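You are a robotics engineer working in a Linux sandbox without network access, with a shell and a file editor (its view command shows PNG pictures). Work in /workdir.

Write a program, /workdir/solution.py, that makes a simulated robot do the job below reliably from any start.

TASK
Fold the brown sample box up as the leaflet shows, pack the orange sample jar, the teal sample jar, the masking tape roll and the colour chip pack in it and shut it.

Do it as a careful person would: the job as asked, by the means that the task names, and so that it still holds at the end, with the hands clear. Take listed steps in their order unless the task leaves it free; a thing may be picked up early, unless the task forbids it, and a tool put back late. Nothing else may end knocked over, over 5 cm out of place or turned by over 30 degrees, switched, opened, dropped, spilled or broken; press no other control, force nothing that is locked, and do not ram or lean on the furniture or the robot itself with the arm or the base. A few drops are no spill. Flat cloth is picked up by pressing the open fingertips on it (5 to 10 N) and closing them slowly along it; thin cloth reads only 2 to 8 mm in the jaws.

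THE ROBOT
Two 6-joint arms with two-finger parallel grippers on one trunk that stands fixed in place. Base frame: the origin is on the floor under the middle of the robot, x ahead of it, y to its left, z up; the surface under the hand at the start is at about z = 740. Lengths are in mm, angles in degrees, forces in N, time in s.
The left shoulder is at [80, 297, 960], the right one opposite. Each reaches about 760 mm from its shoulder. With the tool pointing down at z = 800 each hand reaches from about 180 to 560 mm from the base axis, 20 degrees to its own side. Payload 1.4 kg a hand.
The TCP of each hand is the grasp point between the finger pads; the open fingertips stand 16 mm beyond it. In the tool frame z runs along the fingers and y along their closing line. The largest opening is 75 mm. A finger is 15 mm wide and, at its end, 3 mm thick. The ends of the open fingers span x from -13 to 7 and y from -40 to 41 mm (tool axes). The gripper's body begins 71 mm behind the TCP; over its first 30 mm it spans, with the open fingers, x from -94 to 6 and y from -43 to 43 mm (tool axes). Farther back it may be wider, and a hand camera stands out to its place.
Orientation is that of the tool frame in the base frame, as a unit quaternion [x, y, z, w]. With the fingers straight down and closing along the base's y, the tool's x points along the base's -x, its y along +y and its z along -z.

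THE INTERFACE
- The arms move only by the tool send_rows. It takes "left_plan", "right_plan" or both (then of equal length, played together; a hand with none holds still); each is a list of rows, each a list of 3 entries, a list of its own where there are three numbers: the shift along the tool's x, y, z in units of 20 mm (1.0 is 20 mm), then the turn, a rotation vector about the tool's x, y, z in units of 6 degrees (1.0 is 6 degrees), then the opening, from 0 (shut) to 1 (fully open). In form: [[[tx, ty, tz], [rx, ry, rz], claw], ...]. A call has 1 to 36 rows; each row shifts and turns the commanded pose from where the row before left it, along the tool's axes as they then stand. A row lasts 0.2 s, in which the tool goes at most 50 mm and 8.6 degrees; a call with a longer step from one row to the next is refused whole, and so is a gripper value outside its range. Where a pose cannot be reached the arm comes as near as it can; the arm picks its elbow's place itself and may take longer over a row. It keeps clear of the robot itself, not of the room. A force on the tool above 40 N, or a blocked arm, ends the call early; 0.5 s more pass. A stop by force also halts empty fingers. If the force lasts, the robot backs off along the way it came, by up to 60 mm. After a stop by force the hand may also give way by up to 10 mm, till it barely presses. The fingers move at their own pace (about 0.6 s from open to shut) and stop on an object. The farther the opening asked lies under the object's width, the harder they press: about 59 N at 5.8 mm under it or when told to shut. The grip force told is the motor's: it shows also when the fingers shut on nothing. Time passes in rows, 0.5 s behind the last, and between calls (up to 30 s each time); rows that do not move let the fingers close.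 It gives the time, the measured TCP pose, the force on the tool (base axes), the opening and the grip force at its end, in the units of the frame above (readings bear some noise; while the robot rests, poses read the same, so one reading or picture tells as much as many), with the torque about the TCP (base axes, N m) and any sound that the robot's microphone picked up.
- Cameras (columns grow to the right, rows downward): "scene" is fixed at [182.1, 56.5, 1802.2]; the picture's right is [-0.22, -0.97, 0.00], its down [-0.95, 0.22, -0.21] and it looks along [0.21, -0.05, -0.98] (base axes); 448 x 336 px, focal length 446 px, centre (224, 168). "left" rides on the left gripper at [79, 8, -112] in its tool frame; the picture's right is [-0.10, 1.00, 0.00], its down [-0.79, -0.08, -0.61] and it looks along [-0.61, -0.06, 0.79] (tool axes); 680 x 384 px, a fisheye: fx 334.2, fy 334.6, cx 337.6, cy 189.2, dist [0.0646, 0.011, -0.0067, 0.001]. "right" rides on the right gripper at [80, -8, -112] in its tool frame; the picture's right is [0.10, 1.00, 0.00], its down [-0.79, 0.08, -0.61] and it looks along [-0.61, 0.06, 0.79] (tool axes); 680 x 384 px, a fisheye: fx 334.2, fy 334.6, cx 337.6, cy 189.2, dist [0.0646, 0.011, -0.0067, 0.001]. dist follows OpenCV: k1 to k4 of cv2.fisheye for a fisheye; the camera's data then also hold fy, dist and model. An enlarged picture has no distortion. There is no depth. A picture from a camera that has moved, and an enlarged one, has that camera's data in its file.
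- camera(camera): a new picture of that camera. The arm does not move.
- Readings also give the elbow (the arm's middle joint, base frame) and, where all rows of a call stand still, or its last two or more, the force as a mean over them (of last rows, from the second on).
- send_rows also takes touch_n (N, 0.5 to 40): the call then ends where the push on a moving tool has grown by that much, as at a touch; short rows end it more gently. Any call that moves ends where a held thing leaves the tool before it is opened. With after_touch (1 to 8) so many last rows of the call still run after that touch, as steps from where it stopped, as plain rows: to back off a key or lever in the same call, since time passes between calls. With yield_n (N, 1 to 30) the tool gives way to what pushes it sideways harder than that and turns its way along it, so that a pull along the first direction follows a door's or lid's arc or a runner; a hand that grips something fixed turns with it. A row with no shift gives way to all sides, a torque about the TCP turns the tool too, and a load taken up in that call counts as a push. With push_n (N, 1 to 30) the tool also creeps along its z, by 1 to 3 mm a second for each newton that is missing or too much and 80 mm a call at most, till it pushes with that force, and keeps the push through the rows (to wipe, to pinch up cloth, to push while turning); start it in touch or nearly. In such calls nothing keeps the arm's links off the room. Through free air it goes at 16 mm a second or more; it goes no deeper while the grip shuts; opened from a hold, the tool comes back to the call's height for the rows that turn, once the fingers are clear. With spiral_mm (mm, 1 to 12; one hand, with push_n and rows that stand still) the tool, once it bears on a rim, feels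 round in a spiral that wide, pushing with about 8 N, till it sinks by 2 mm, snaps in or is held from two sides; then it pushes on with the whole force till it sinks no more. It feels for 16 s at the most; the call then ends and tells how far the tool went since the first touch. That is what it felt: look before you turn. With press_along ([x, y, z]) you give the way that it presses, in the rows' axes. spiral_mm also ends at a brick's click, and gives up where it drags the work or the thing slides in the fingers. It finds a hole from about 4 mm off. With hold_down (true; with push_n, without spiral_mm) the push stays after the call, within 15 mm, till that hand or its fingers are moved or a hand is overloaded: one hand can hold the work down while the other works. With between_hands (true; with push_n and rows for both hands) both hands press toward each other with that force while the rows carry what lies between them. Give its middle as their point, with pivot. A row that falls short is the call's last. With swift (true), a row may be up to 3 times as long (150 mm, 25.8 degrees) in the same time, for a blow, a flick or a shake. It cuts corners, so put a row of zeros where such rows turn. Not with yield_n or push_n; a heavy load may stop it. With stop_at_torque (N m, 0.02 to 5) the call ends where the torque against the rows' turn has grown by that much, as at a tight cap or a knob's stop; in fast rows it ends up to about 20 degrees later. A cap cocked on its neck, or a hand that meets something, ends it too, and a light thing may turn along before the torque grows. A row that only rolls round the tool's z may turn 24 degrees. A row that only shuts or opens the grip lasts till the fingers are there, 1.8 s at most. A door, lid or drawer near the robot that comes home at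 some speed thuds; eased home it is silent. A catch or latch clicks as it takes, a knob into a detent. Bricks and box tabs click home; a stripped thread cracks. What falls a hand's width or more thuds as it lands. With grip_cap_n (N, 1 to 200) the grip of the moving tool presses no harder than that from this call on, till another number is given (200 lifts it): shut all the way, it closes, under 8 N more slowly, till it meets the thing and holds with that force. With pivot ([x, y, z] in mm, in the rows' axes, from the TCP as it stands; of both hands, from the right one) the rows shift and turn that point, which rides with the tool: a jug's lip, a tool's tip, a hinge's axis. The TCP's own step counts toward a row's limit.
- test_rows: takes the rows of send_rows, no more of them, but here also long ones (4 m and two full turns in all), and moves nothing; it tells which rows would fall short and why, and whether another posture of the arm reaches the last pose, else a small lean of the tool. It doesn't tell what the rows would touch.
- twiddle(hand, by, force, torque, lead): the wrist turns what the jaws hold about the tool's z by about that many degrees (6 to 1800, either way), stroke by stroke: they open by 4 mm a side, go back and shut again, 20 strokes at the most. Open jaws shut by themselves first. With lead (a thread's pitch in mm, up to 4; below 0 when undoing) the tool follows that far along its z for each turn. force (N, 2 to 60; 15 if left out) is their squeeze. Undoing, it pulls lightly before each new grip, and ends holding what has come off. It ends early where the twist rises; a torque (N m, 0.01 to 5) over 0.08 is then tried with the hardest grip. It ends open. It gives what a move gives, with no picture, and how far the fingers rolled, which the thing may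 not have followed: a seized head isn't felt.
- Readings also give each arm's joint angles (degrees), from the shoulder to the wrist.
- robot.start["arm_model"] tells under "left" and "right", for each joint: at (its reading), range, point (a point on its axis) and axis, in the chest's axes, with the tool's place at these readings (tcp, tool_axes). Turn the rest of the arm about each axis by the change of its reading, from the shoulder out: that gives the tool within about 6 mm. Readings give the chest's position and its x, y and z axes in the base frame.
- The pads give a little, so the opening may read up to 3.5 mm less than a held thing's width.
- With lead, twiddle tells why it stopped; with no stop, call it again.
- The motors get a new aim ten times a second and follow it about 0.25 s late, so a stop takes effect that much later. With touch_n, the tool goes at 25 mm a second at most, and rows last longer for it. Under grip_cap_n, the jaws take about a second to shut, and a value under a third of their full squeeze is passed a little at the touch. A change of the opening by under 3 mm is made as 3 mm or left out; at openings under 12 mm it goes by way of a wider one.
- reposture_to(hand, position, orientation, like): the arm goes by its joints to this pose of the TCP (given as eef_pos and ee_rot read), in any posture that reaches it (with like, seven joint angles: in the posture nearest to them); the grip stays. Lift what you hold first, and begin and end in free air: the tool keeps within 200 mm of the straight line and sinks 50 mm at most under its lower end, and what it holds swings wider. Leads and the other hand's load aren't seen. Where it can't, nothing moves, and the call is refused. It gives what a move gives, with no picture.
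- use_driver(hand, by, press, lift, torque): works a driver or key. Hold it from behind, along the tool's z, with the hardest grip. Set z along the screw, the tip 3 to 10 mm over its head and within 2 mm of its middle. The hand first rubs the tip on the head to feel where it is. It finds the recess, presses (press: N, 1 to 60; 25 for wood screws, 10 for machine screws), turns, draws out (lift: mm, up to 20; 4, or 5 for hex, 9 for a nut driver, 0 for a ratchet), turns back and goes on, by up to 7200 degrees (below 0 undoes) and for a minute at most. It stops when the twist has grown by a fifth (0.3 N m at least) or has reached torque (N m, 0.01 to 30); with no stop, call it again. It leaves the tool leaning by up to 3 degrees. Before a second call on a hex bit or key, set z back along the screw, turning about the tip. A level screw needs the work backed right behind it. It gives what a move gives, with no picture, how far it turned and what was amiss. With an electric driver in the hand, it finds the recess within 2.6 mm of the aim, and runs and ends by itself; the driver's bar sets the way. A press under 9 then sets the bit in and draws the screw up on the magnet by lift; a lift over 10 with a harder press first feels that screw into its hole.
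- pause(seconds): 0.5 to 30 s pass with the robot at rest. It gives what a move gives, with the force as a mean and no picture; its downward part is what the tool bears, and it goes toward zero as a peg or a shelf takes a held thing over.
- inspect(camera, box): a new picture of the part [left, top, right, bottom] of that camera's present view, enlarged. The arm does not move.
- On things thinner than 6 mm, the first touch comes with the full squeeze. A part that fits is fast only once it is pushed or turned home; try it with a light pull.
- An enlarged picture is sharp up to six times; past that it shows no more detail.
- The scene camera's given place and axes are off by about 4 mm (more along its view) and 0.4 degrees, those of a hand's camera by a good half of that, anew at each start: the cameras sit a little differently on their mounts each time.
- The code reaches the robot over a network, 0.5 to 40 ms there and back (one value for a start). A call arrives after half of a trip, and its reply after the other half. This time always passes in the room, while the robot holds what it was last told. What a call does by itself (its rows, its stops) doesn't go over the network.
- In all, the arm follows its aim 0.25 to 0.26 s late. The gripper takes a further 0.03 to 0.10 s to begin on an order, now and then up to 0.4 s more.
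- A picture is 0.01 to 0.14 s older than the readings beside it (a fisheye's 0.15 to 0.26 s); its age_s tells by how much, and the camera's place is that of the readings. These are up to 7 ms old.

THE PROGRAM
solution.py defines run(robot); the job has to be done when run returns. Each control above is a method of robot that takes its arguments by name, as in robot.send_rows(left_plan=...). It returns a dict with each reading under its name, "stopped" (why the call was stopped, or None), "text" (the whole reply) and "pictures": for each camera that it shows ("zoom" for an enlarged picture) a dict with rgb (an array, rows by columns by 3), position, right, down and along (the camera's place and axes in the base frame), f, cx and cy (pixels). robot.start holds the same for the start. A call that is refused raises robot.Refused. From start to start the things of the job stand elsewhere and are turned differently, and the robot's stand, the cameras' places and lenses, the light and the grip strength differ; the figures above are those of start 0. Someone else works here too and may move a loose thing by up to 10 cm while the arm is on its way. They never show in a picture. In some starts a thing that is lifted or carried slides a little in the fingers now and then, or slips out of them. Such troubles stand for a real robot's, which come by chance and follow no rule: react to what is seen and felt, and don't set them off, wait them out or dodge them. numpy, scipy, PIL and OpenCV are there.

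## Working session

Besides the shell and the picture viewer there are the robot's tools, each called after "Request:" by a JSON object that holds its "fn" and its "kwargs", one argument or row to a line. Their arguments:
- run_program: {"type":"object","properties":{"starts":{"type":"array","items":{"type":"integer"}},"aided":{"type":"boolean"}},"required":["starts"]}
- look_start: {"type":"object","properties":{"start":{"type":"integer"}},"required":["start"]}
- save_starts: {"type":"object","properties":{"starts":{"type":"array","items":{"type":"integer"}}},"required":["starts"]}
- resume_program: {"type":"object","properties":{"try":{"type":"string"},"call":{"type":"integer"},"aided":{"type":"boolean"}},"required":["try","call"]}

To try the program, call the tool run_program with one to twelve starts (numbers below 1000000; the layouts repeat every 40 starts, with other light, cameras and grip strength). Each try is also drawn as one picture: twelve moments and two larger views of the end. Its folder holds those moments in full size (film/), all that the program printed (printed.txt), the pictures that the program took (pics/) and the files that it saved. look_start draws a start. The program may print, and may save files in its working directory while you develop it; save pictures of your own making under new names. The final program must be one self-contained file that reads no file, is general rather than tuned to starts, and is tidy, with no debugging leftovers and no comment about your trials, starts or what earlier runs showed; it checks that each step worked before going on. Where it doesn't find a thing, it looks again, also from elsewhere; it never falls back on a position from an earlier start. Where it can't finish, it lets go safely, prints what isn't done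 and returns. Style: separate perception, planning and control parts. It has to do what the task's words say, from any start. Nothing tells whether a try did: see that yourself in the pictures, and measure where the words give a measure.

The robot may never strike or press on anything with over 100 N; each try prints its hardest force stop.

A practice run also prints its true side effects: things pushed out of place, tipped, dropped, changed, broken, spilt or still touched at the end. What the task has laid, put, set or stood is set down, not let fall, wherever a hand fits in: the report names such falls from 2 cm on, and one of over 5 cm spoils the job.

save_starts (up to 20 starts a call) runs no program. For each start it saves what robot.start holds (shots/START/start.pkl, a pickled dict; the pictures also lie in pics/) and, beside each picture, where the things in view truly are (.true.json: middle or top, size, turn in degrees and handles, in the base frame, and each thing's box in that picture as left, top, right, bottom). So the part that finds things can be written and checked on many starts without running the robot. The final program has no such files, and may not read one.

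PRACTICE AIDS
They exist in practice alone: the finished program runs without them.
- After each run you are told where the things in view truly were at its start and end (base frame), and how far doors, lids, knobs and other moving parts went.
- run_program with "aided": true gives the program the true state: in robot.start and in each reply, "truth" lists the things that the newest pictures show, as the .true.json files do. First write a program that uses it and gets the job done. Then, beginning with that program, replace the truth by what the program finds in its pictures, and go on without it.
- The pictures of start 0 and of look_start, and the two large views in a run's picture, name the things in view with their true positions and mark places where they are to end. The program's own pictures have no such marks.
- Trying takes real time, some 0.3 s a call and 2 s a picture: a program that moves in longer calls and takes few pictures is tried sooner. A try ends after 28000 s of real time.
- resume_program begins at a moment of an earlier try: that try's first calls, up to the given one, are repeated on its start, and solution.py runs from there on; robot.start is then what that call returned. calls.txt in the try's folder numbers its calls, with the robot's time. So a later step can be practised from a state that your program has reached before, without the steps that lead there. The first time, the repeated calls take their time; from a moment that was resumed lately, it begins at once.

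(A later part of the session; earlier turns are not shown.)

```bash
cd /workdir && cat fin/c_vision.py
```

```text
# ---------------------------------------------------------------- perception

def ramp(x, low, high):
    return np.clip((x - low) / (high - low), 0, 1)


def blur(image, sigma):
    return cv2.GaussianBlur(image.astype(np.float32), (0, 0), sigma)


def sample(image, pixels):
    """Values at pixel positions; zero outside the picture."""
    return ndimage.map_coordinates(image, [pixels[..., 1], pixels[..., 0]], order=1)


class View:
    """A picture with its camera; `free` marks the pixels that the camera's own hand does not hide."""

    def __init__(self, picture):
        self.rgb = picture['rgb']
        self.T = pose(picture['position'], Rotation.from_matrix(
            np.column_stack([picture['right'], picture['down'], picture['along']])).as_matrix())
        self.f = np.array([picture['f'], picture.get('fy', picture['f'])])
        self.c = np.array([picture['cx'], picture['cy']]) - 0.5
        self.dist = picture.get('dist') if picture.get('model') == 'fisheye' else None
        self.free = np.pad(np.ones(np.array(self.rgb.shape[:2]) - 6, np.float32), 3)

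    @property
    def eye(self):
        return self.T[:3, 3]

    def project(self, points):
        p = apply(inv(self.T), points)
        if self.dist is None:
            return p[..., :2] / np.maximum(p[..., 2:], 1e-3) * self.f + self.c
        r = np.maximum(np.hypot(p[..., 0], p[..., 1]), 1e-9)
        t = np.minimum(np.arctan2(r, p[..., 2]), 1.6)
        return p[..., :2] * (t * self.stretch(t) / r)[..., None] * self.f + self.c

    def stretch(self, t):
        k, t2 = self.dist, t * t
        return 1 + t2 * (k[0] + t2 * (k[1] + t2 * (k[2] + t2 * k[3])))

    def rays(self, pixels):
        m = (np.asarray(pixels, float) - self.c) / self.f
        if self.dist is None:
            d = np.concatenate([m, np.ones_like(m[..., :1])], -1)
        else:
            t = r = np.maximum(np.hypot(m[..., 0], m[..., 1]), 1e-9)
            for _ in range(8):
                t = r / self.stretch(t)
            d = np.concatenate([m * (np.sin(t) / r)[..., None], np.cos(t)[..., None]], -1)
        return unit(d) @ self.T[:3, :3].T

    def on_plane(self, pixels, z):
        d = self.rays(pixels)
        return self.eye + d * ((z - self.eye[2]) / d[..., 2:])

    def hide_hand(self, T, width):
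        """Marks the fingers and the body of a hand as hidden."""
        profile = [(0, -6), (20, -23), (40, -40), (54, -58), (64, -78), (72, -98), (82, -98)]
        parts = [list(itertools.product((-96, 8), np.linspace(-50, 50, 5), (-64, -100)))]
        for side in (1, -1):
            parts.append([(x, side * (width / 2 + y), TIP - s) for s, back in profile
                          for x in (8, back) for y in (0, 3 + 0.33 * s)])
        mask = np.zeros(self.free.shape, np.uint8)
        for part in parts:
            cv2.fillConvexPoly(mask, cv2.convexHull(self.project(apply(T, part)).astype(np.int32)), 1)
        self.free[cv2.dilate(mask, np.ones((15, 15))) > 0] = 0

    def hide(self, points, radius):
        """Marks balls round some points as hidden."""
        for pixel, far in zip(self.project(points), np.linalg.norm(points - self.eye, axis=1)):
            if abs(pixel).max() < 2000:
                cv2.circle(self.free, pixel.astype(int).tolist(), int(self.f[0] * radius / far), 0, -1)

    def chroma(self):
        """Logarithms of red over green, of green over blue and of the brightness."""
        level = np.log(blur(self.rgb, 0.6) + 4)
        return level[..., 0] - level[..., 1], level[..., 1] - level[..., 2], level.mean(-1)


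def outline_samples(spacing=5.0):
    """Points along all panels' outlines: panel, place, direction, outward normal, and whether flutes show."""
    rows = []
    for index, (_, _, _, outline) in enumerate(PANELS.values()):
        corners = np.c_[outline, np.zeros(len(outline))]
        for a, b in zip(corners, np.roll(corners, -1, 0)):
            count, along = int(np.linalg.norm(b - a) / spacing), unit(b - a)
            outward = np.cross(along, Z)
            for s in (np.arange(count) + 0.5) / max(count, 1):
                point = a + s * (b - a)
                joined = any(cv2.pointPolygonTest(np.float32(other[3]), (point + 0.7 * outward)[:2].tolist(), False) > 0
                             for other in PANELS.values())
                rows.append((index, point, along, outward, abs(along[1]) > 0.6 and not joined))
    return [np.array(column) for column in zip(*rows)]


SAMPLES = outline_samples()
CARRIES = np.array([[hinge in lineage(name) for hinge in HINGES] for name in PANELS])


def first_hit(poses, eye, points):
    """Where each ray from the eye meets the card, as a share of the way to its point (inf: nowhere), and its normal there."""
    shares = []
    for name, (normals, offsets) in PLANES.items():
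        P = poses[name]
        turned = normals @ P[:3, :3].T
        rate = turned @ (points - eye).T
        share = (offsets - turned @ (eye - P[:3, 3]))[:, None] / np.where(abs(rate) < 1e-9, 1e-9, rate)
        enter, leave = np.where(rate < 0, share, 0).max(0), np.where(rate >= 0, share, np.inf).min(0)
        shares.append(np.where(enter < leave, enter, np.inf))
    return np.min(shares, 0), np.array([poses[name][:3, 2] for name in PLANES])[np.argmin(shares, 0)]


OUTLINE, SHADE, FLUTES = range(3)


class Marks:
    """What a picture should show of a box: its outline, edges before card of another shade, and dark flutes."""

    def __init__(self, view, box, every=1):
        poses = box.poses()
        panel, point, along, outward, fluted = (column[::every] for column in SAMPLES)
        P = np.array(list(poses.values()))[panel]
        turn = lambda vectors: np.einsum('nij,nj->ni', P[:, :3, :3], vectors)
        point, along, outward, up = turn(point) + P[:, :3, 3], turn(along), turn(outward), P[:, :3, 2]
        sight, distance = unit(view.eye - point), np.linalg.norm(view.eye - point, axis=1)
        facing, above = (sight * outward).sum(1), (sight * up).sum(1)
        face = np.where(facing > 0, -np.sign(above), np.sign(above))[:, None] * up
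        rim, away = point + CARD / 2 * face, outward + face
        seen = np.flatnonzero(sample(view.free, view.project(point)) > 0.9)
        probes = np.r_[(rim + 0.4 * away)[seen], (rim + 3 * away)[seen], (point + 0.4 * outward)[seen]]
        share, behind = first_hit(poses, view.eye, probes)
        beside, beyond, edge = (share.reshape(3, -1) - 1) * distance[seen]
        unlike = abs((behind[len(seen):2 * len(seen)] * up[seen]).sum(1)) < 0.8
        flutes = (fluted & (facing * CARD * view.f[0] / distance > 3))[seen] & (edge > 0)
        kinds = [np.isinf(beside) & np.isinf(beyond),
                 np.isfinite(beside + beyond) & (beside > 6) & (beyond > 6) & unlike & ~flutes, flutes]
        self.kind, index = np.nonzero(kinds)
        index = seen[index]
        self.panel, self.point = panel[index], np.where(self.kind[:, None] == FLUTES, point[index], rim[index])
        self.pixel = view.project(self.point)
        across = unit(view.project(self.point + along[index]) - self.pixel) @ [[0, 1], [-1, 0]]
        outside = view.project(self.point + 0.4 * away[index]) - self.pixel
        self.normal = across * np.sign((across * outside).sum(1))[:, None]
        self.view, self.poses = view, poses

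    def jacobian(self):
        """Pixels that each mark moves across itself for each mm and degree of the box's numbers."""
        pull = np.stack([((self.view.project(self.point + 0.1 * axis) - self.pixel) * self.normal).sum(1) * 10
                         for axis in (X, Y, Z)], 1)
        moment, B = np.cross(self.point, pull), self.poses['base']
        swing = lambda point, axis: (moment @ axis - pull @ np.cross(axis, point)) * np.pi / 180
        columns = list((pull @ B[:3, :3]).T) + [swing(B[:3, 3], axis) for axis in B[:3, :3].T]
        for name, carried in zip(HINGES, CARRIES[self.panel].T):
            _, point, axis, _ = PANELS[name]
            columns.append(carried * swing(apply(self.poses[name], [*point, 0]), self.poses[name][:3, :3] @ axis))
        return np.array(columns).T


ADRIFT, LEVEL, MEASURED = [20, 20, 20, 8, 8, 8], [20, 20, 1.2, 0.3, 0.3, 8], [2.5, 2.5, 1.5, 0.3, 0.3, 0.7]


def foreknowledge(loose, spread=LEVEL):
    """What is known of the box's pose and creases before a picture, as an information matrix."""
    return np.diag(np.array(spread + [12 if name in loose else 1 for name in HINGES], float) ** -2)


class Sight:
    """Fits the model of the box to one picture."""

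    def __init__(self, view):
        self.view = view
        red, yellow, light = view.chroma()
        brown = (red > 0.1) & (red < 0.42) & (yellow > 0.12) & (yellow < 0.55) & (light > 4.2)
        usual = (np.median(red[brown]), np.median(yellow[brown])) if brown.sum() > 200 else (0.24, 0.31)
        red, yellow = red - usual[0], yellow - usual[1]
        self.card = (ramp(red, -0.2, -0.04) * ramp(yellow - 1.5 * np.maximum(red, 0), 0.55, 0.3)).astype(np.float32)
        filled = cv2.morphologyEx(light, cv2.MORPH_CLOSE, np.ones((7, 7)))
        self.holes = ramp(filled - light, 0.12, 0.6) * ramp(blur(self.card, 0.8), 0.3, 0.6)
        self.light, self.blurred = light, {}

    def response(self, marks, pixels, scale):
        """How well pixels (marks by alternatives) show their marks, from 0 to 1."""
        if scale not in self.blurred:
            sigma = max(scale, 1.2)
            self.blurred[scale] = (blur(self.card, 0.6 * scale), blur(self.light, 0.6 * scale),
                                   blur(self.holes, sigma) * (1.5 + 1.2 * sigma))
        card, light, holes = self.blurred[scale]
        step = 1.3 * scale * marks.normal[:, None]
        inner, outer, response = pixels - step, pixels + step, np.zeros(pixels.shape[:2])
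        outline, shade, flutes = (marks.kind == kind for kind in (OUTLINE, SHADE, FLUTES))
        response[outline] = sample(card, inner[outline]) - sample(card, outer[outline])
        contrast = abs(sample(light, inner[shade]) - sample(light, outer[shade]))
        response[shade] = contrast / (contrast + 0.12) * ramp(sample(card, pixels[shade]), 0.5, 0.8)
        response[flutes] = np.tanh(sample(holes, pixels[flutes]))
        return response

    def merit(self, marks, pixels, scale):
        shown = sample(self.view.free, pixels) > 0.9
        return ((self.response(marks, pixels, scale) - 0.3) * shown).sum(0)

    def seek_place(self, box, reach, turn, scale):
        """The best place on the table within a reach and a turn of the present one."""
        marks = Marks(self.view, box, every=2)
        spacing = scale * np.linalg.norm(self.view.eye - box.at(0, 0)) / self.view.f[0]
        steps = lambda limit, step: np.linspace(-limit, limit, 2 * int(limit / step + 1) + 1)
        shifts = np.array(list(itertools.product(steps(reach, spacing), steps(reach, spacing), [0])))
        middle, found = marks.point.mean(0) if len(marks.point) else box.at(0, 0), []
        for angle in steps(turn, 0.35 * spacing):
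            D = about(middle, Z, angle)
            merit = self.merit(marks, self.view.project(apply(D, marks.point)[:, None] + shifts), scale)
            merit -= 0.5 * (np.linalg.norm(shifts, axis=1) / reach + abs(angle) / turn)
            found.append((merit.max(), angle, pose(shifts[merit.argmax()]) @ D))
        return box.changed(max(found, key=lambda entry: entry[:2])[2] @ box.B)

    def seek_angle(self, box, name, low, high):
        """The best angle of one crease."""
        def merit(angle):
            marks = Marks(self.view, box.changed(**{name: angle}), every=2)
            return self.merit(marks, marks.pixel[:, None], 3)[0] - 0.01 * abs(angle - box.angles[name])
        step = 1.5 if name in ('back', 'lid') else 4
        return box.changed(**{name: max(np.arange(low, high + step, step), key=merit)})

    def locate(self, box, loose, ranges, wide):
        """Finds the box near where it is expected; `ranges` gives creases that may be anywhere between two angles."""
        if wide:
            box = self.seek_place(box, 120, 30, 12)
        box = self.seek_place(box, 18, 6, 5)
        for name, (low, high) in ranges.items():
            box = self.seek_angle(box, name, low, high)
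        return self.refine(box, loose)

    def locate_flat(self, box, wide):
        """Finds the flat blank when the camera's height and tilt are in doubt too."""
        if wide:
            box = self.seek_place(box, 120, 20, 14)
        return self.refine(self.seek_place(box, 25, 6, 7), spread=ADRIFT, radii=(24, 16, 10, 6, 4, 3, 2))

    def refine(self, box, loose=(), spread=LEVEL, radii=(8, 5, 3, 2)):
        """Least squares on the marks."""
        prior = foreknowledge(loose, spread)
        total = np.zeros(len(prior))
        for radius in radii:
            marks = Marks(self.view, box)
            offsets = np.arange(-radius, radius + 0.1, 0.25)
            pixels = marks.pixel[:, None] + offsets[:, None] * marks.normal[:, None]
            response = self.response(marks, pixels, 1) * (sample(self.view.free, pixels) > 0.9)
            best = (response * (1 - 0.3 * (offsets / radius) ** 2)).argmax(1)
            near = np.maximum(response - 0.7 * response[np.arange(len(best)), best, None], 0)
            near *= abs(offsets - offsets[best, None]) < 2.1
            miss = (near * offsets).sum(1) / np.maximum(near.sum(1), 1e-9)
            trust = ramp(response.max(1), 0.25, 0.6) * np.where(marks.kind == OUTLINE, 1, 0.6)
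            J, change = marks.jacobian(), np.zeros(len(prior))
            for _ in range(6):
                weight = trust / (1 + ((miss - J @ change) / (0.3 + 0.2 * radius)) ** 2)
                information = J.T @ (J * weight[:, None]) + prior
                change = np.linalg.solve(information, J.T @ (weight * miss) - prior @ total)
            total += change
            box = Box(box.B @ nudge(change), {name: box.angles[name] + turn for name, turn in zip(HINGES, change[6:])})
        found = (trust > 0.2) & (abs(miss - J @ change) < 1.3)
        return Fit(box, np.linalg.inv(information), marks.panel, found)


class Fit:
    """A box as fitted to a picture."""

    def __init__(self, box, covariance, panels, found):
        self.box, self.covariance, self.panels, self.found = box, covariance, panels, found

    def share(self, name=None):
        """Share of the marks that were found: of all, or of those that a crease carries."""
        chosen = CARRIES[self.panels, HINGES.index(name)] if name else np.ones(len(self.found), bool)
        return self.found[chosen].sum() / (chosen.sum() + 2)

    def spread(self, name):
        index = 6 + HINGES.index(name)
        return np.sqrt(self.covariance[index, index])

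    @property
    def firm(self):
        deviation = np.sqrt(np.diag(self.covariance))
        return self.share() > 0.55 and deviation[:2].max() < 1.5 and deviation[5] < 0.7


GRID = 5.0
MAP_X, MAP_Y = np.arange(50, 900, GRID), np.arange(-800, 600, GRID)


def top_map(view, image, z=TABLE):
    """An image of a view laid out on a level plane, rows along x and columns along y."""
    points = np.stack(np.broadcast_arrays(MAP_X[:, None], MAP_Y, z), -1)
    return sample(image * view.free, view.project(points))


def find_blank(view):
    """The flat blank's likeliest places in a picture of the whole table, best first."""
    card = 2 * top_map(view, Sight(view).card).astype(np.float32) - 0.7
    found = []
    for turn in range(-70, 71, 2):
        shape = np.zeros((161, 161), np.uint8)
        for panel in PANELS.values():
            corners = np.array(panel[3]) @ rot(Z, turn)[:2, :2].T / GRID + 80
            cv2.fillConvexPoly(shape, np.round(corners[:, ::-1] * 16).astype(np.int32), 1, shift=4)
        template = 3.0 * shape - 2.0 * cv2.dilate(shape, np.ones((9, 9)))
        merit = cv2.filter2D(card, -1, template, borderType=cv2.BORDER_CONSTANT)
        i, j = np.unravel_index(merit.argmax(), merit.shape)
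        found.append((merit[i, j] / shape.sum(), MAP_X[i], MAP_Y[j], turn))
    return [Box(box_pose(*entry[1:])) for entry in sorted(found, reverse=True)]


def largest_patch(mask):
    labels, count = ndimage.label(mask)
    return labels == 1 + np.argmax(np.bincount(labels.ravel(), minlength=2)[1:]) if count else mask


class Table:
    """The free part of the table: bounded by its front edge, the right edge of the mat, and the tray."""

    def __init__(self, views):
        green = blue = False
        for view in views:
            red, yellow, light = view.chroma()
            steep = np.hypot(MAP_X[:, None] - view.eye[0], MAP_Y - view.eye[1]) < 2.2 * (view.eye[2] - TABLE)
            green |= steep & (top_map(view, (red < -0.22) & (yellow > 0.08) & (yellow < 0.5) & (light > 3.3)) > 0.5)
            blue |= steep & (top_map(view, (red < -0.22) & (yellow < -0.25) & (light > 3.0), TABLE + 8) > 0.5)
        green, blue = (ndimage.binary_opening(mask, np.ones((3, 3))) for mask in (green, blue))
        rows, columns = np.flatnonzero(green.sum(1) * GRID > 70), np.flatnonzero(green.sum(0) * GRID > 70)
        i, j = np.nonzero(largest_patch(ndimage.binary_closing(blue, np.ones((5, 5)))))
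        if min(len(rows), len(columns)) * GRID < 200 or len(i) * GRID ** 2 < 12000:
            raise Failure('the mat or the tray was not found')
        self.edge, self.right = MAP_X[rows[0]] - 30, MAP_Y[columns[0]]
        self.tray = cv2.boxPoints(cv2.minAreaRect(np.float32(np.c_[MAP_X[i], MAP_Y[j]]))).astype(float)

    def from_tray(self, points):
        normals, offsets = panel_planes(self.tray)
        return (points[..., :2] @ normals[:4, :2].T - offsets[:4]).max(-1)


PAINTS = {'orange': (0.62, 0.9, 0.17, 0.4), 'teal': (-0.95, 0.0, 0.35, 0.14), 'cream': (0.1, 0.32, 0.08, 0.13),
          'yellow': (0.15, 1.3, 0.16, 0.45), 'pink': (0.42, -0.13, 0.16, 0.16)}


def paint_map(paint, red, yellow, light):
    """How much a map shows of a paint on a top face, which is brighter than the sides next to it."""
    usual_red, usual_yellow, red_range, yellow_range = PAINTS[paint]
    like = ramp(np.hypot((red - usual_red) / red_range, (yellow - usual_yellow) / yellow_range), 2, 1)
    brightest = ndimage.maximum_filter(blur(light * (like > 0.5), 1.5), 31)
    return like * ramp(light - brightest, -0.4, -0.15)


def pattern_kernel(pattern, paint, turn, step):
    """Weights with which one paint counts around the middle of a thing."""
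    x, y = np.mgrid[-24:25, -24:25] * step
    a, b, r, kernel = x * cos(turn) + y * sin(turn), y * cos(turn) - x * sin(turn), np.hypot(x, y), 0
    for _, weight, shape in (part for part in pattern if part[0] == paint):
        if len(shape) == 2:
            depth = np.minimum(r - shape[0], shape[1] - r)
        else:
            depth = np.minimum(shape[1] / 2 - abs(a - shape[0]), shape[2] / 2 - abs(b))
        region = ramp(depth, -step / 2, step / 2)
        kernel = kernel + weight * region / region.sum()
    return kernel


def seek_thing(view, thing, box, middle, reach):
    """The best match of a thing's top within a reach of a point: its merit, up to 1, and the thing's pose."""
    step, floor = 1.5, TABLE + CARD
    span = (np.arange(3 * int(reach / 2.25 + 16)) + 0.5) * step - reach - 36
    points = np.stack(np.broadcast_arrays(middle[0] + span[:, None], middle[1] + span, floor + thing.height), -1)
    pixels = view.project(points)
    unhidden = first_hit(box.poses(), view.eye, points[1::3, 1::3].reshape(-1, 3))[0] > 1
    free = sample(view.free, pixels) * unhidden.reshape(len(span) // 3, -1).repeat(3, 0).repeat(3, 1)
    chroma = [sample(image, pixels) for image in view.chroma()]
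    maps = {part[0]: np.float32(paint_map(part[0], *chroma) * free + 0.25 * (1 - free)) for part in thing.pattern}
    found = []
    for turn in (0,) if thing.round else range(0, 360, 4):
        merit = sum(cv2.filter2D(image, -1, pattern_kernel(thing.pattern, paint, turn, step)) for paint, image in maps.items())
        index = np.unravel_index(merit.argmax(), merit.shape)
        found.append((merit[index], turn, pose([*points[index][:2], floor], rot(Z, turn))))
    return max(found, key=lambda entry: entry[:2])[::2]


class Fingertip:
    """One open fingertip as its hand's camera shows it: dark against the brightest ground seen so far."""

    def __init__(self, side, mount):
        self.middle = np.array([2.8, 39.8 * side, 12.0])
        sight = unit(self.middle - mount[:3, 3])
        up = unit(Z - sight * sight[2])
        across, down = np.meshgrid(np.arange(-18, 18, 0.25), np.arange(15, -19, -0.25))
        self.points = apply(inv(mount), self.middle + across[..., None] * np.cross(up, sight) + down[..., None] * up)
        self.patch = 0

    def add(self, view):
        self.patch = np.maximum(self.patch, sample(blur(view.rgb[..., 0], 0.5), view.project(apply(view.T, self.points))))
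        dark = largest_patch(self.patch < np.percentile(self.patch, [8, 60]).mean())
        self.ray = unit(self.points[dark & (np.cumsum(dark.sum(1)) < 800)[:, None]].mean(0))

    def miss(self, mount):
        return np.cross(mount[:3, :3] @ self.ray, self.middle - mount[:3, 3])


class Calibration:
    """Joint offsets and camera mount of one arm, from its pictures of the blank and of its own fingertips."""

    def __init__(self, hand, mount):
        self.hand, self.given, self.mount = hand, mount, mount
        self.numbers, self.samples, self.places = np.zeros(12), [], []
        self.tips = [Fingertip(side, mount) for side in (1, -1)]

    @property
    def offset(self):
        return self.numbers[:6]

    def correct(self, picture, width):
        """The view of a picture from where the camera truly was."""
        view = View(picture)
        view.q = joints(self.hand, view.T @ inv(self.given))
        T = chain(self.hand, view.q + self.offset)
        view.T = T @ self.mount
        view.hide_hand(T, width)
        return view

    def begin(self, box, doubt):
        """The pictures that follow show the blank at one place, known so far to within some mm."""
        self.places.append((np.array(box.place), doubt * np.array([1, 1, 0.2])))

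    def add(self, view, fit):
        """Takes in a picture and gives the place of the blank."""
        B = fit.box.B
        _, points, directions = linkage(self.hand, view.q + self.offset)
        play = 0.2 * np.c_[np.cross(directions, B[:3, 3] - points) @ B[:3, :3] * np.pi / 180, directions @ B[:3, :3]]
        covariance = fit.covariance[:6, :6] + play.T @ play + np.diag([0.3] * 3 + [0.1] * 3) ** 2
        self.samples.append((view.q, inv(view.T) @ B, np.linalg.inv(np.linalg.cholesky(covariance)), len(self.places) - 1))
        guess, doubt = (np.array(column) for column in zip(*self.places))
        for tip in self.tips:
            tip.add(view)

        def misses(x):
            places, mount = x[12:].reshape(-1, 3), self.given @ nudge(x[6:12])
            rows = [x[:12] / np.repeat([3, 2, 0.3], [6, 3, 3]), ((places - guess) / doubt).ravel()]
            rows += [tip.miss(mount) / 0.25 for tip in self.tips if len(self.samples) > 2]
            for q, seen, weight, index in self.samples:
                E = inv(box_pose(*places[index])) @ chain(self.hand, q + x[:6]) @ mount @ seen
                rows.append(weight @ np.r_[E[:3, 3], rotvec(E[:3, :3])])
            return np.concatenate(rows)

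        x = least_squares(misses, np.r_[self.numbers, guess.ravel()], loss='soft_l1', f_scale=2, ftol=1e-4).x
        self.numbers, self.mount = x[:12], self.given @ nudge(x[6:12])
        return Box(box_pose(*x[-3:]))
```

```bash
cd /workdir && cat fin/d_control.py
```

```text
# ---------------------------------------------------------------- control

STIFFNESS = np.array([80, 80, 80, 20, 10, 10.0])
FRICTION = np.array([0.18, 1.1, 0.6, 0.55, 0.6, 0.6])
STRAIGHT = 17.0
EMPTY = 12.0


class Stopped(Failure):
    """An arm met something that it should not have."""


class Dropped(Failure):
    """A thing slipped out of the fingers."""


class Step:
    """A true tool pose, a jaw opening and the wrench that the tool is to exert there."""

    def __init__(self, T, jaws=None, force=(0, 0, 0), at=None, moment=(0, 0, 0), dwell=0):
        lever = np.zeros(3) if at is None else at - T[:3, 3]
        self.T, self.jaws, self.dwell = T, jaws, dwell
        self.wrench = np.r_[force, np.cross(lever, force) + moment]


class Move:
    """Steps made in one go. Then, in this order, the arm may settle, work its jaws and wait."""

    def __init__(self, *steps, stride=25, turn=5, lead=1.0, settle=0, jaws=None, grip=200, wait=0):
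        self.steps = [step if isinstance(step, Step) else Step(step) for step in steps]
        self.stride, self.turn, self.lead = stride, turn, lead
        self.settle, self.jaws, self.grip, self.wait = settle, jaws, grip, wait


class Arm:
    """Turns true tool poses into rows for one soft arm: its aim leads the goal by the joints' give and friction."""

    def __init__(self, hand, start):
        self.hand = hand
        self.update(start)
        self.calibration = Calibration(hand, inv(self.read) @ View(start['pictures'][hand]).T)
        self.view = self.calibration.correct(start['pictures'][hand], OPEN)
        self.jaws, self.adrift, self.load = min(self.width, OPEN), False, None
        self.resync()

    def update(self, reply):
        get = lambda key: reply[f'{self.hand}_{key}']
        self.read = pose(get('eef_pos'), Rotation.from_quat(get('ee_rot')).as_matrix())
        self.width, self.posture = get('width'), list(get('joint angles'))

    def resync(self):
        self.aim, self.goal, self.trim = self.read, Step(self.at), np.zeros(6)

    @property
    def at(self):
        return chain(self.hand, joints(self.hand, self.read) + self.calibration.offset)

    def room(self, T):
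        return room(self.hand, T, self.calibration.offset)

    def command(self, q, wrench):
        q = q - self.calibration.offset + self.trim + np.degrees(joint_torques(self.hand, q, wrench) / STIFFNESS)
        q[2] = max(q[2], STRAIGHT)
        return chain(self.hand, np.clip(q, *LIMITS.T))

    def aims(self, move):
        aims, last = [], joints(self.hand, self.goal.T)
        for step in move.steps:
            self.jaws = self.jaws if step.jaws is None else float(np.clip(step.jaws, 0, OPEN))
            far, angle = gap(self.goal.T, step.T)
            push = np.linalg.norm(step.wrench[:3] - self.goal.wrench[:3])
            count = int(np.ceil(max(far / move.stride, angle / move.turn, push / 5, 0.1)))
            for s in np.arange(1, count + 1) / count:
                q = joints(self.hand, blend(self.goal.T, step.T, s))
                self.trim = np.clip(self.trim + 3 * (q - last), -move.lead * FRICTION, move.lead * FRICTION)
                aims.append((self.command(q, (1 - s) * self.goal.wrench + s * step.wrench), self.jaws))
                last = q
            aims += aims[-1:] * step.dwell
            self.goal = step
        return aims

    def correction(self):
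        """Aims that overcome the friction which keeps the joints short of the goal."""
        q = joints(self.hand, self.goal.T)
        error = q - joints(self.hand, self.at)
        held = joints(self.hand, self.aim) - joints(self.hand, self.read)
        way = np.sign(error)
        self.trim = np.where(abs(error) > 0.08, way * np.maximum(0.85 * FRICTION, way * held), 0.5 * held)
        return [(self.command(q, self.goal.wrench), self.jaws)] * 2

    def rows(self, aims):
        """Up to a call's worth of rows, each with its aim and the number of aims reached by then."""
        rows, last = [], self.aim
        for index, (T, jaws) in enumerate(aims):
            far, angle = gap(last, T)
            count, first = int(np.ceil(max(far / 48, angle / 8.3, 0.1))), last
            for s in np.arange(1, count + 1) / count:
                aim = blend(first, T, s)
                D, last = inv(last) @ aim, aim
                row = [(D[:3, 3] / 20).tolist(), (rotvec(D[:3, :3]) / 6).tolist(), jaws / OPEN]
                rows.append((row, aim, index + int(s == 1)))
        return rows[:36]


class Rig:
    """Both arms, the cameras and the microphone."""

    def __init__(self, robot):
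        self.robot, self.clicks = robot, 0
        self.arms = {hand: Arm(hand, robot.start) for hand in SIDE}

    def call(self, control, **arguments):
        try:
            reply = getattr(self.robot, control)(**arguments)
        except self.robot.Refused as refusal:
            for arm in self.arms.values():
                arm.goal = Step(arm.at)
            raise Stopped(f'{control} was refused: {refusal}')
        if 'left_eef_pos' in reply:
            for arm in self.arms.values():
                arm.update(reply)
        self.clicks += sum(line.count('click') for line in reply['text'].split('\n') if line.startswith('heard'))
        return reply

    def send(self, arm, aims, **options):
        """Plays aims. A stop takes both arms' aims back to where they are; a change in the grip is no reason to end."""
        while aims:
            rows, targets, done = zip(*arm.rows(aims))
            reply = self.call('send_rows', **{arm.hand + '_plan': list(rows)}, **options)
            stopped = reply['stopped'] or ('would meet' in reply['text'] and 'it would have met the robot') or ''
            for each in self.arms.values():
                each.adrift |= bool(reply['stopped']) or each is arm and 'out of reach' in reply['text']
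            if arm.load and 'held thing left' in stopped:
                self.call('pause', seconds=2)
            if arm.load and arm.width < EMPTY:
                for each in self.arms.values():
                    each.resync()
                thing, arm.load = arm.load, None
                raise Dropped(f'the {thing.name} slipped out of the fingers')
            if 'held thing left' in stopped:
                other = next(other for other in self.arms.values() if other is not arm)
                pressing, other.aim, arm.aim = other.aim, other.read, arm.read
                if other.goal.wrench.any():
                    self.send(other, [(pressing, other.jaws)])
                row = re.search(r'stopped in row (\d+)', reply['text'])
                aims = aims[min(done[int(row[1]) - 1 if row else -1], len(aims) - 1):]
            elif stopped:
                for each in self.arms.values() if reply['stopped'] else [arm]:
                    each.resync()
                raise Stopped(f'the {arm.hand} arm was stopped: {stopped}')
            else:
                arm.aim, aims = targets[-1], aims[done[-1]:]

    def perform(self, hand, *moves):
        arm = self.arms[hand]
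        for move in moves:
            self.send(arm, arm.aims(move))
            for _ in range(3 if move.settle else 0):
                if gap(arm.at, arm.goal.T)[0] > move.settle:
                    self.send(arm, arm.correction())
            if move.jaws is not None:
                arm.jaws, arm.load = float(move.jaws), None
                self.send(arm, [(arm.aim, arm.jaws)], grip_cap_n=move.grip)
            if move.wait:
                self.call('pause', seconds=move.wait)

    def anchor(self, hand):
        """In free air: gives the arm a known aim again after it fell short of one."""
        arm = self.arms[hand]
        if arm.adrift:
            T = arm.read
            self.call('reposture_to', hand=hand, position=T[:3, 3].tolist(), like=arm.posture,
                      orientation=Rotation.from_matrix(T[:3, :3]).as_quat().tolist())
            arm.resync()
            arm.aim, arm.adrift = T, False

    def look(self, camera):
        """A view taken once the arms have come to rest, without what they hide."""
        self.call('pause', seconds=0.9)
        picture, own = self.call('camera', camera=camera)['pictures'][camera], self.arms.get(camera)
        view = own.calibration.correct(picture, own.width) if own else View(picture)
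        for arm in self.arms.values():
            if arm.load:
                view.hide(apply(arm.at, [[0, 0, 8]]), 0.65 * arm.load.length)
            if arm is not own:
                elbow, wrist = linkage(arm.hand, joints(arm.hand, arm.at))[1][2:4]
                view.hide(hand_points(arm.at, arm.width), 11)
                view.hide(np.linspace(elbow, wrist, 10), 40)
        return view
```

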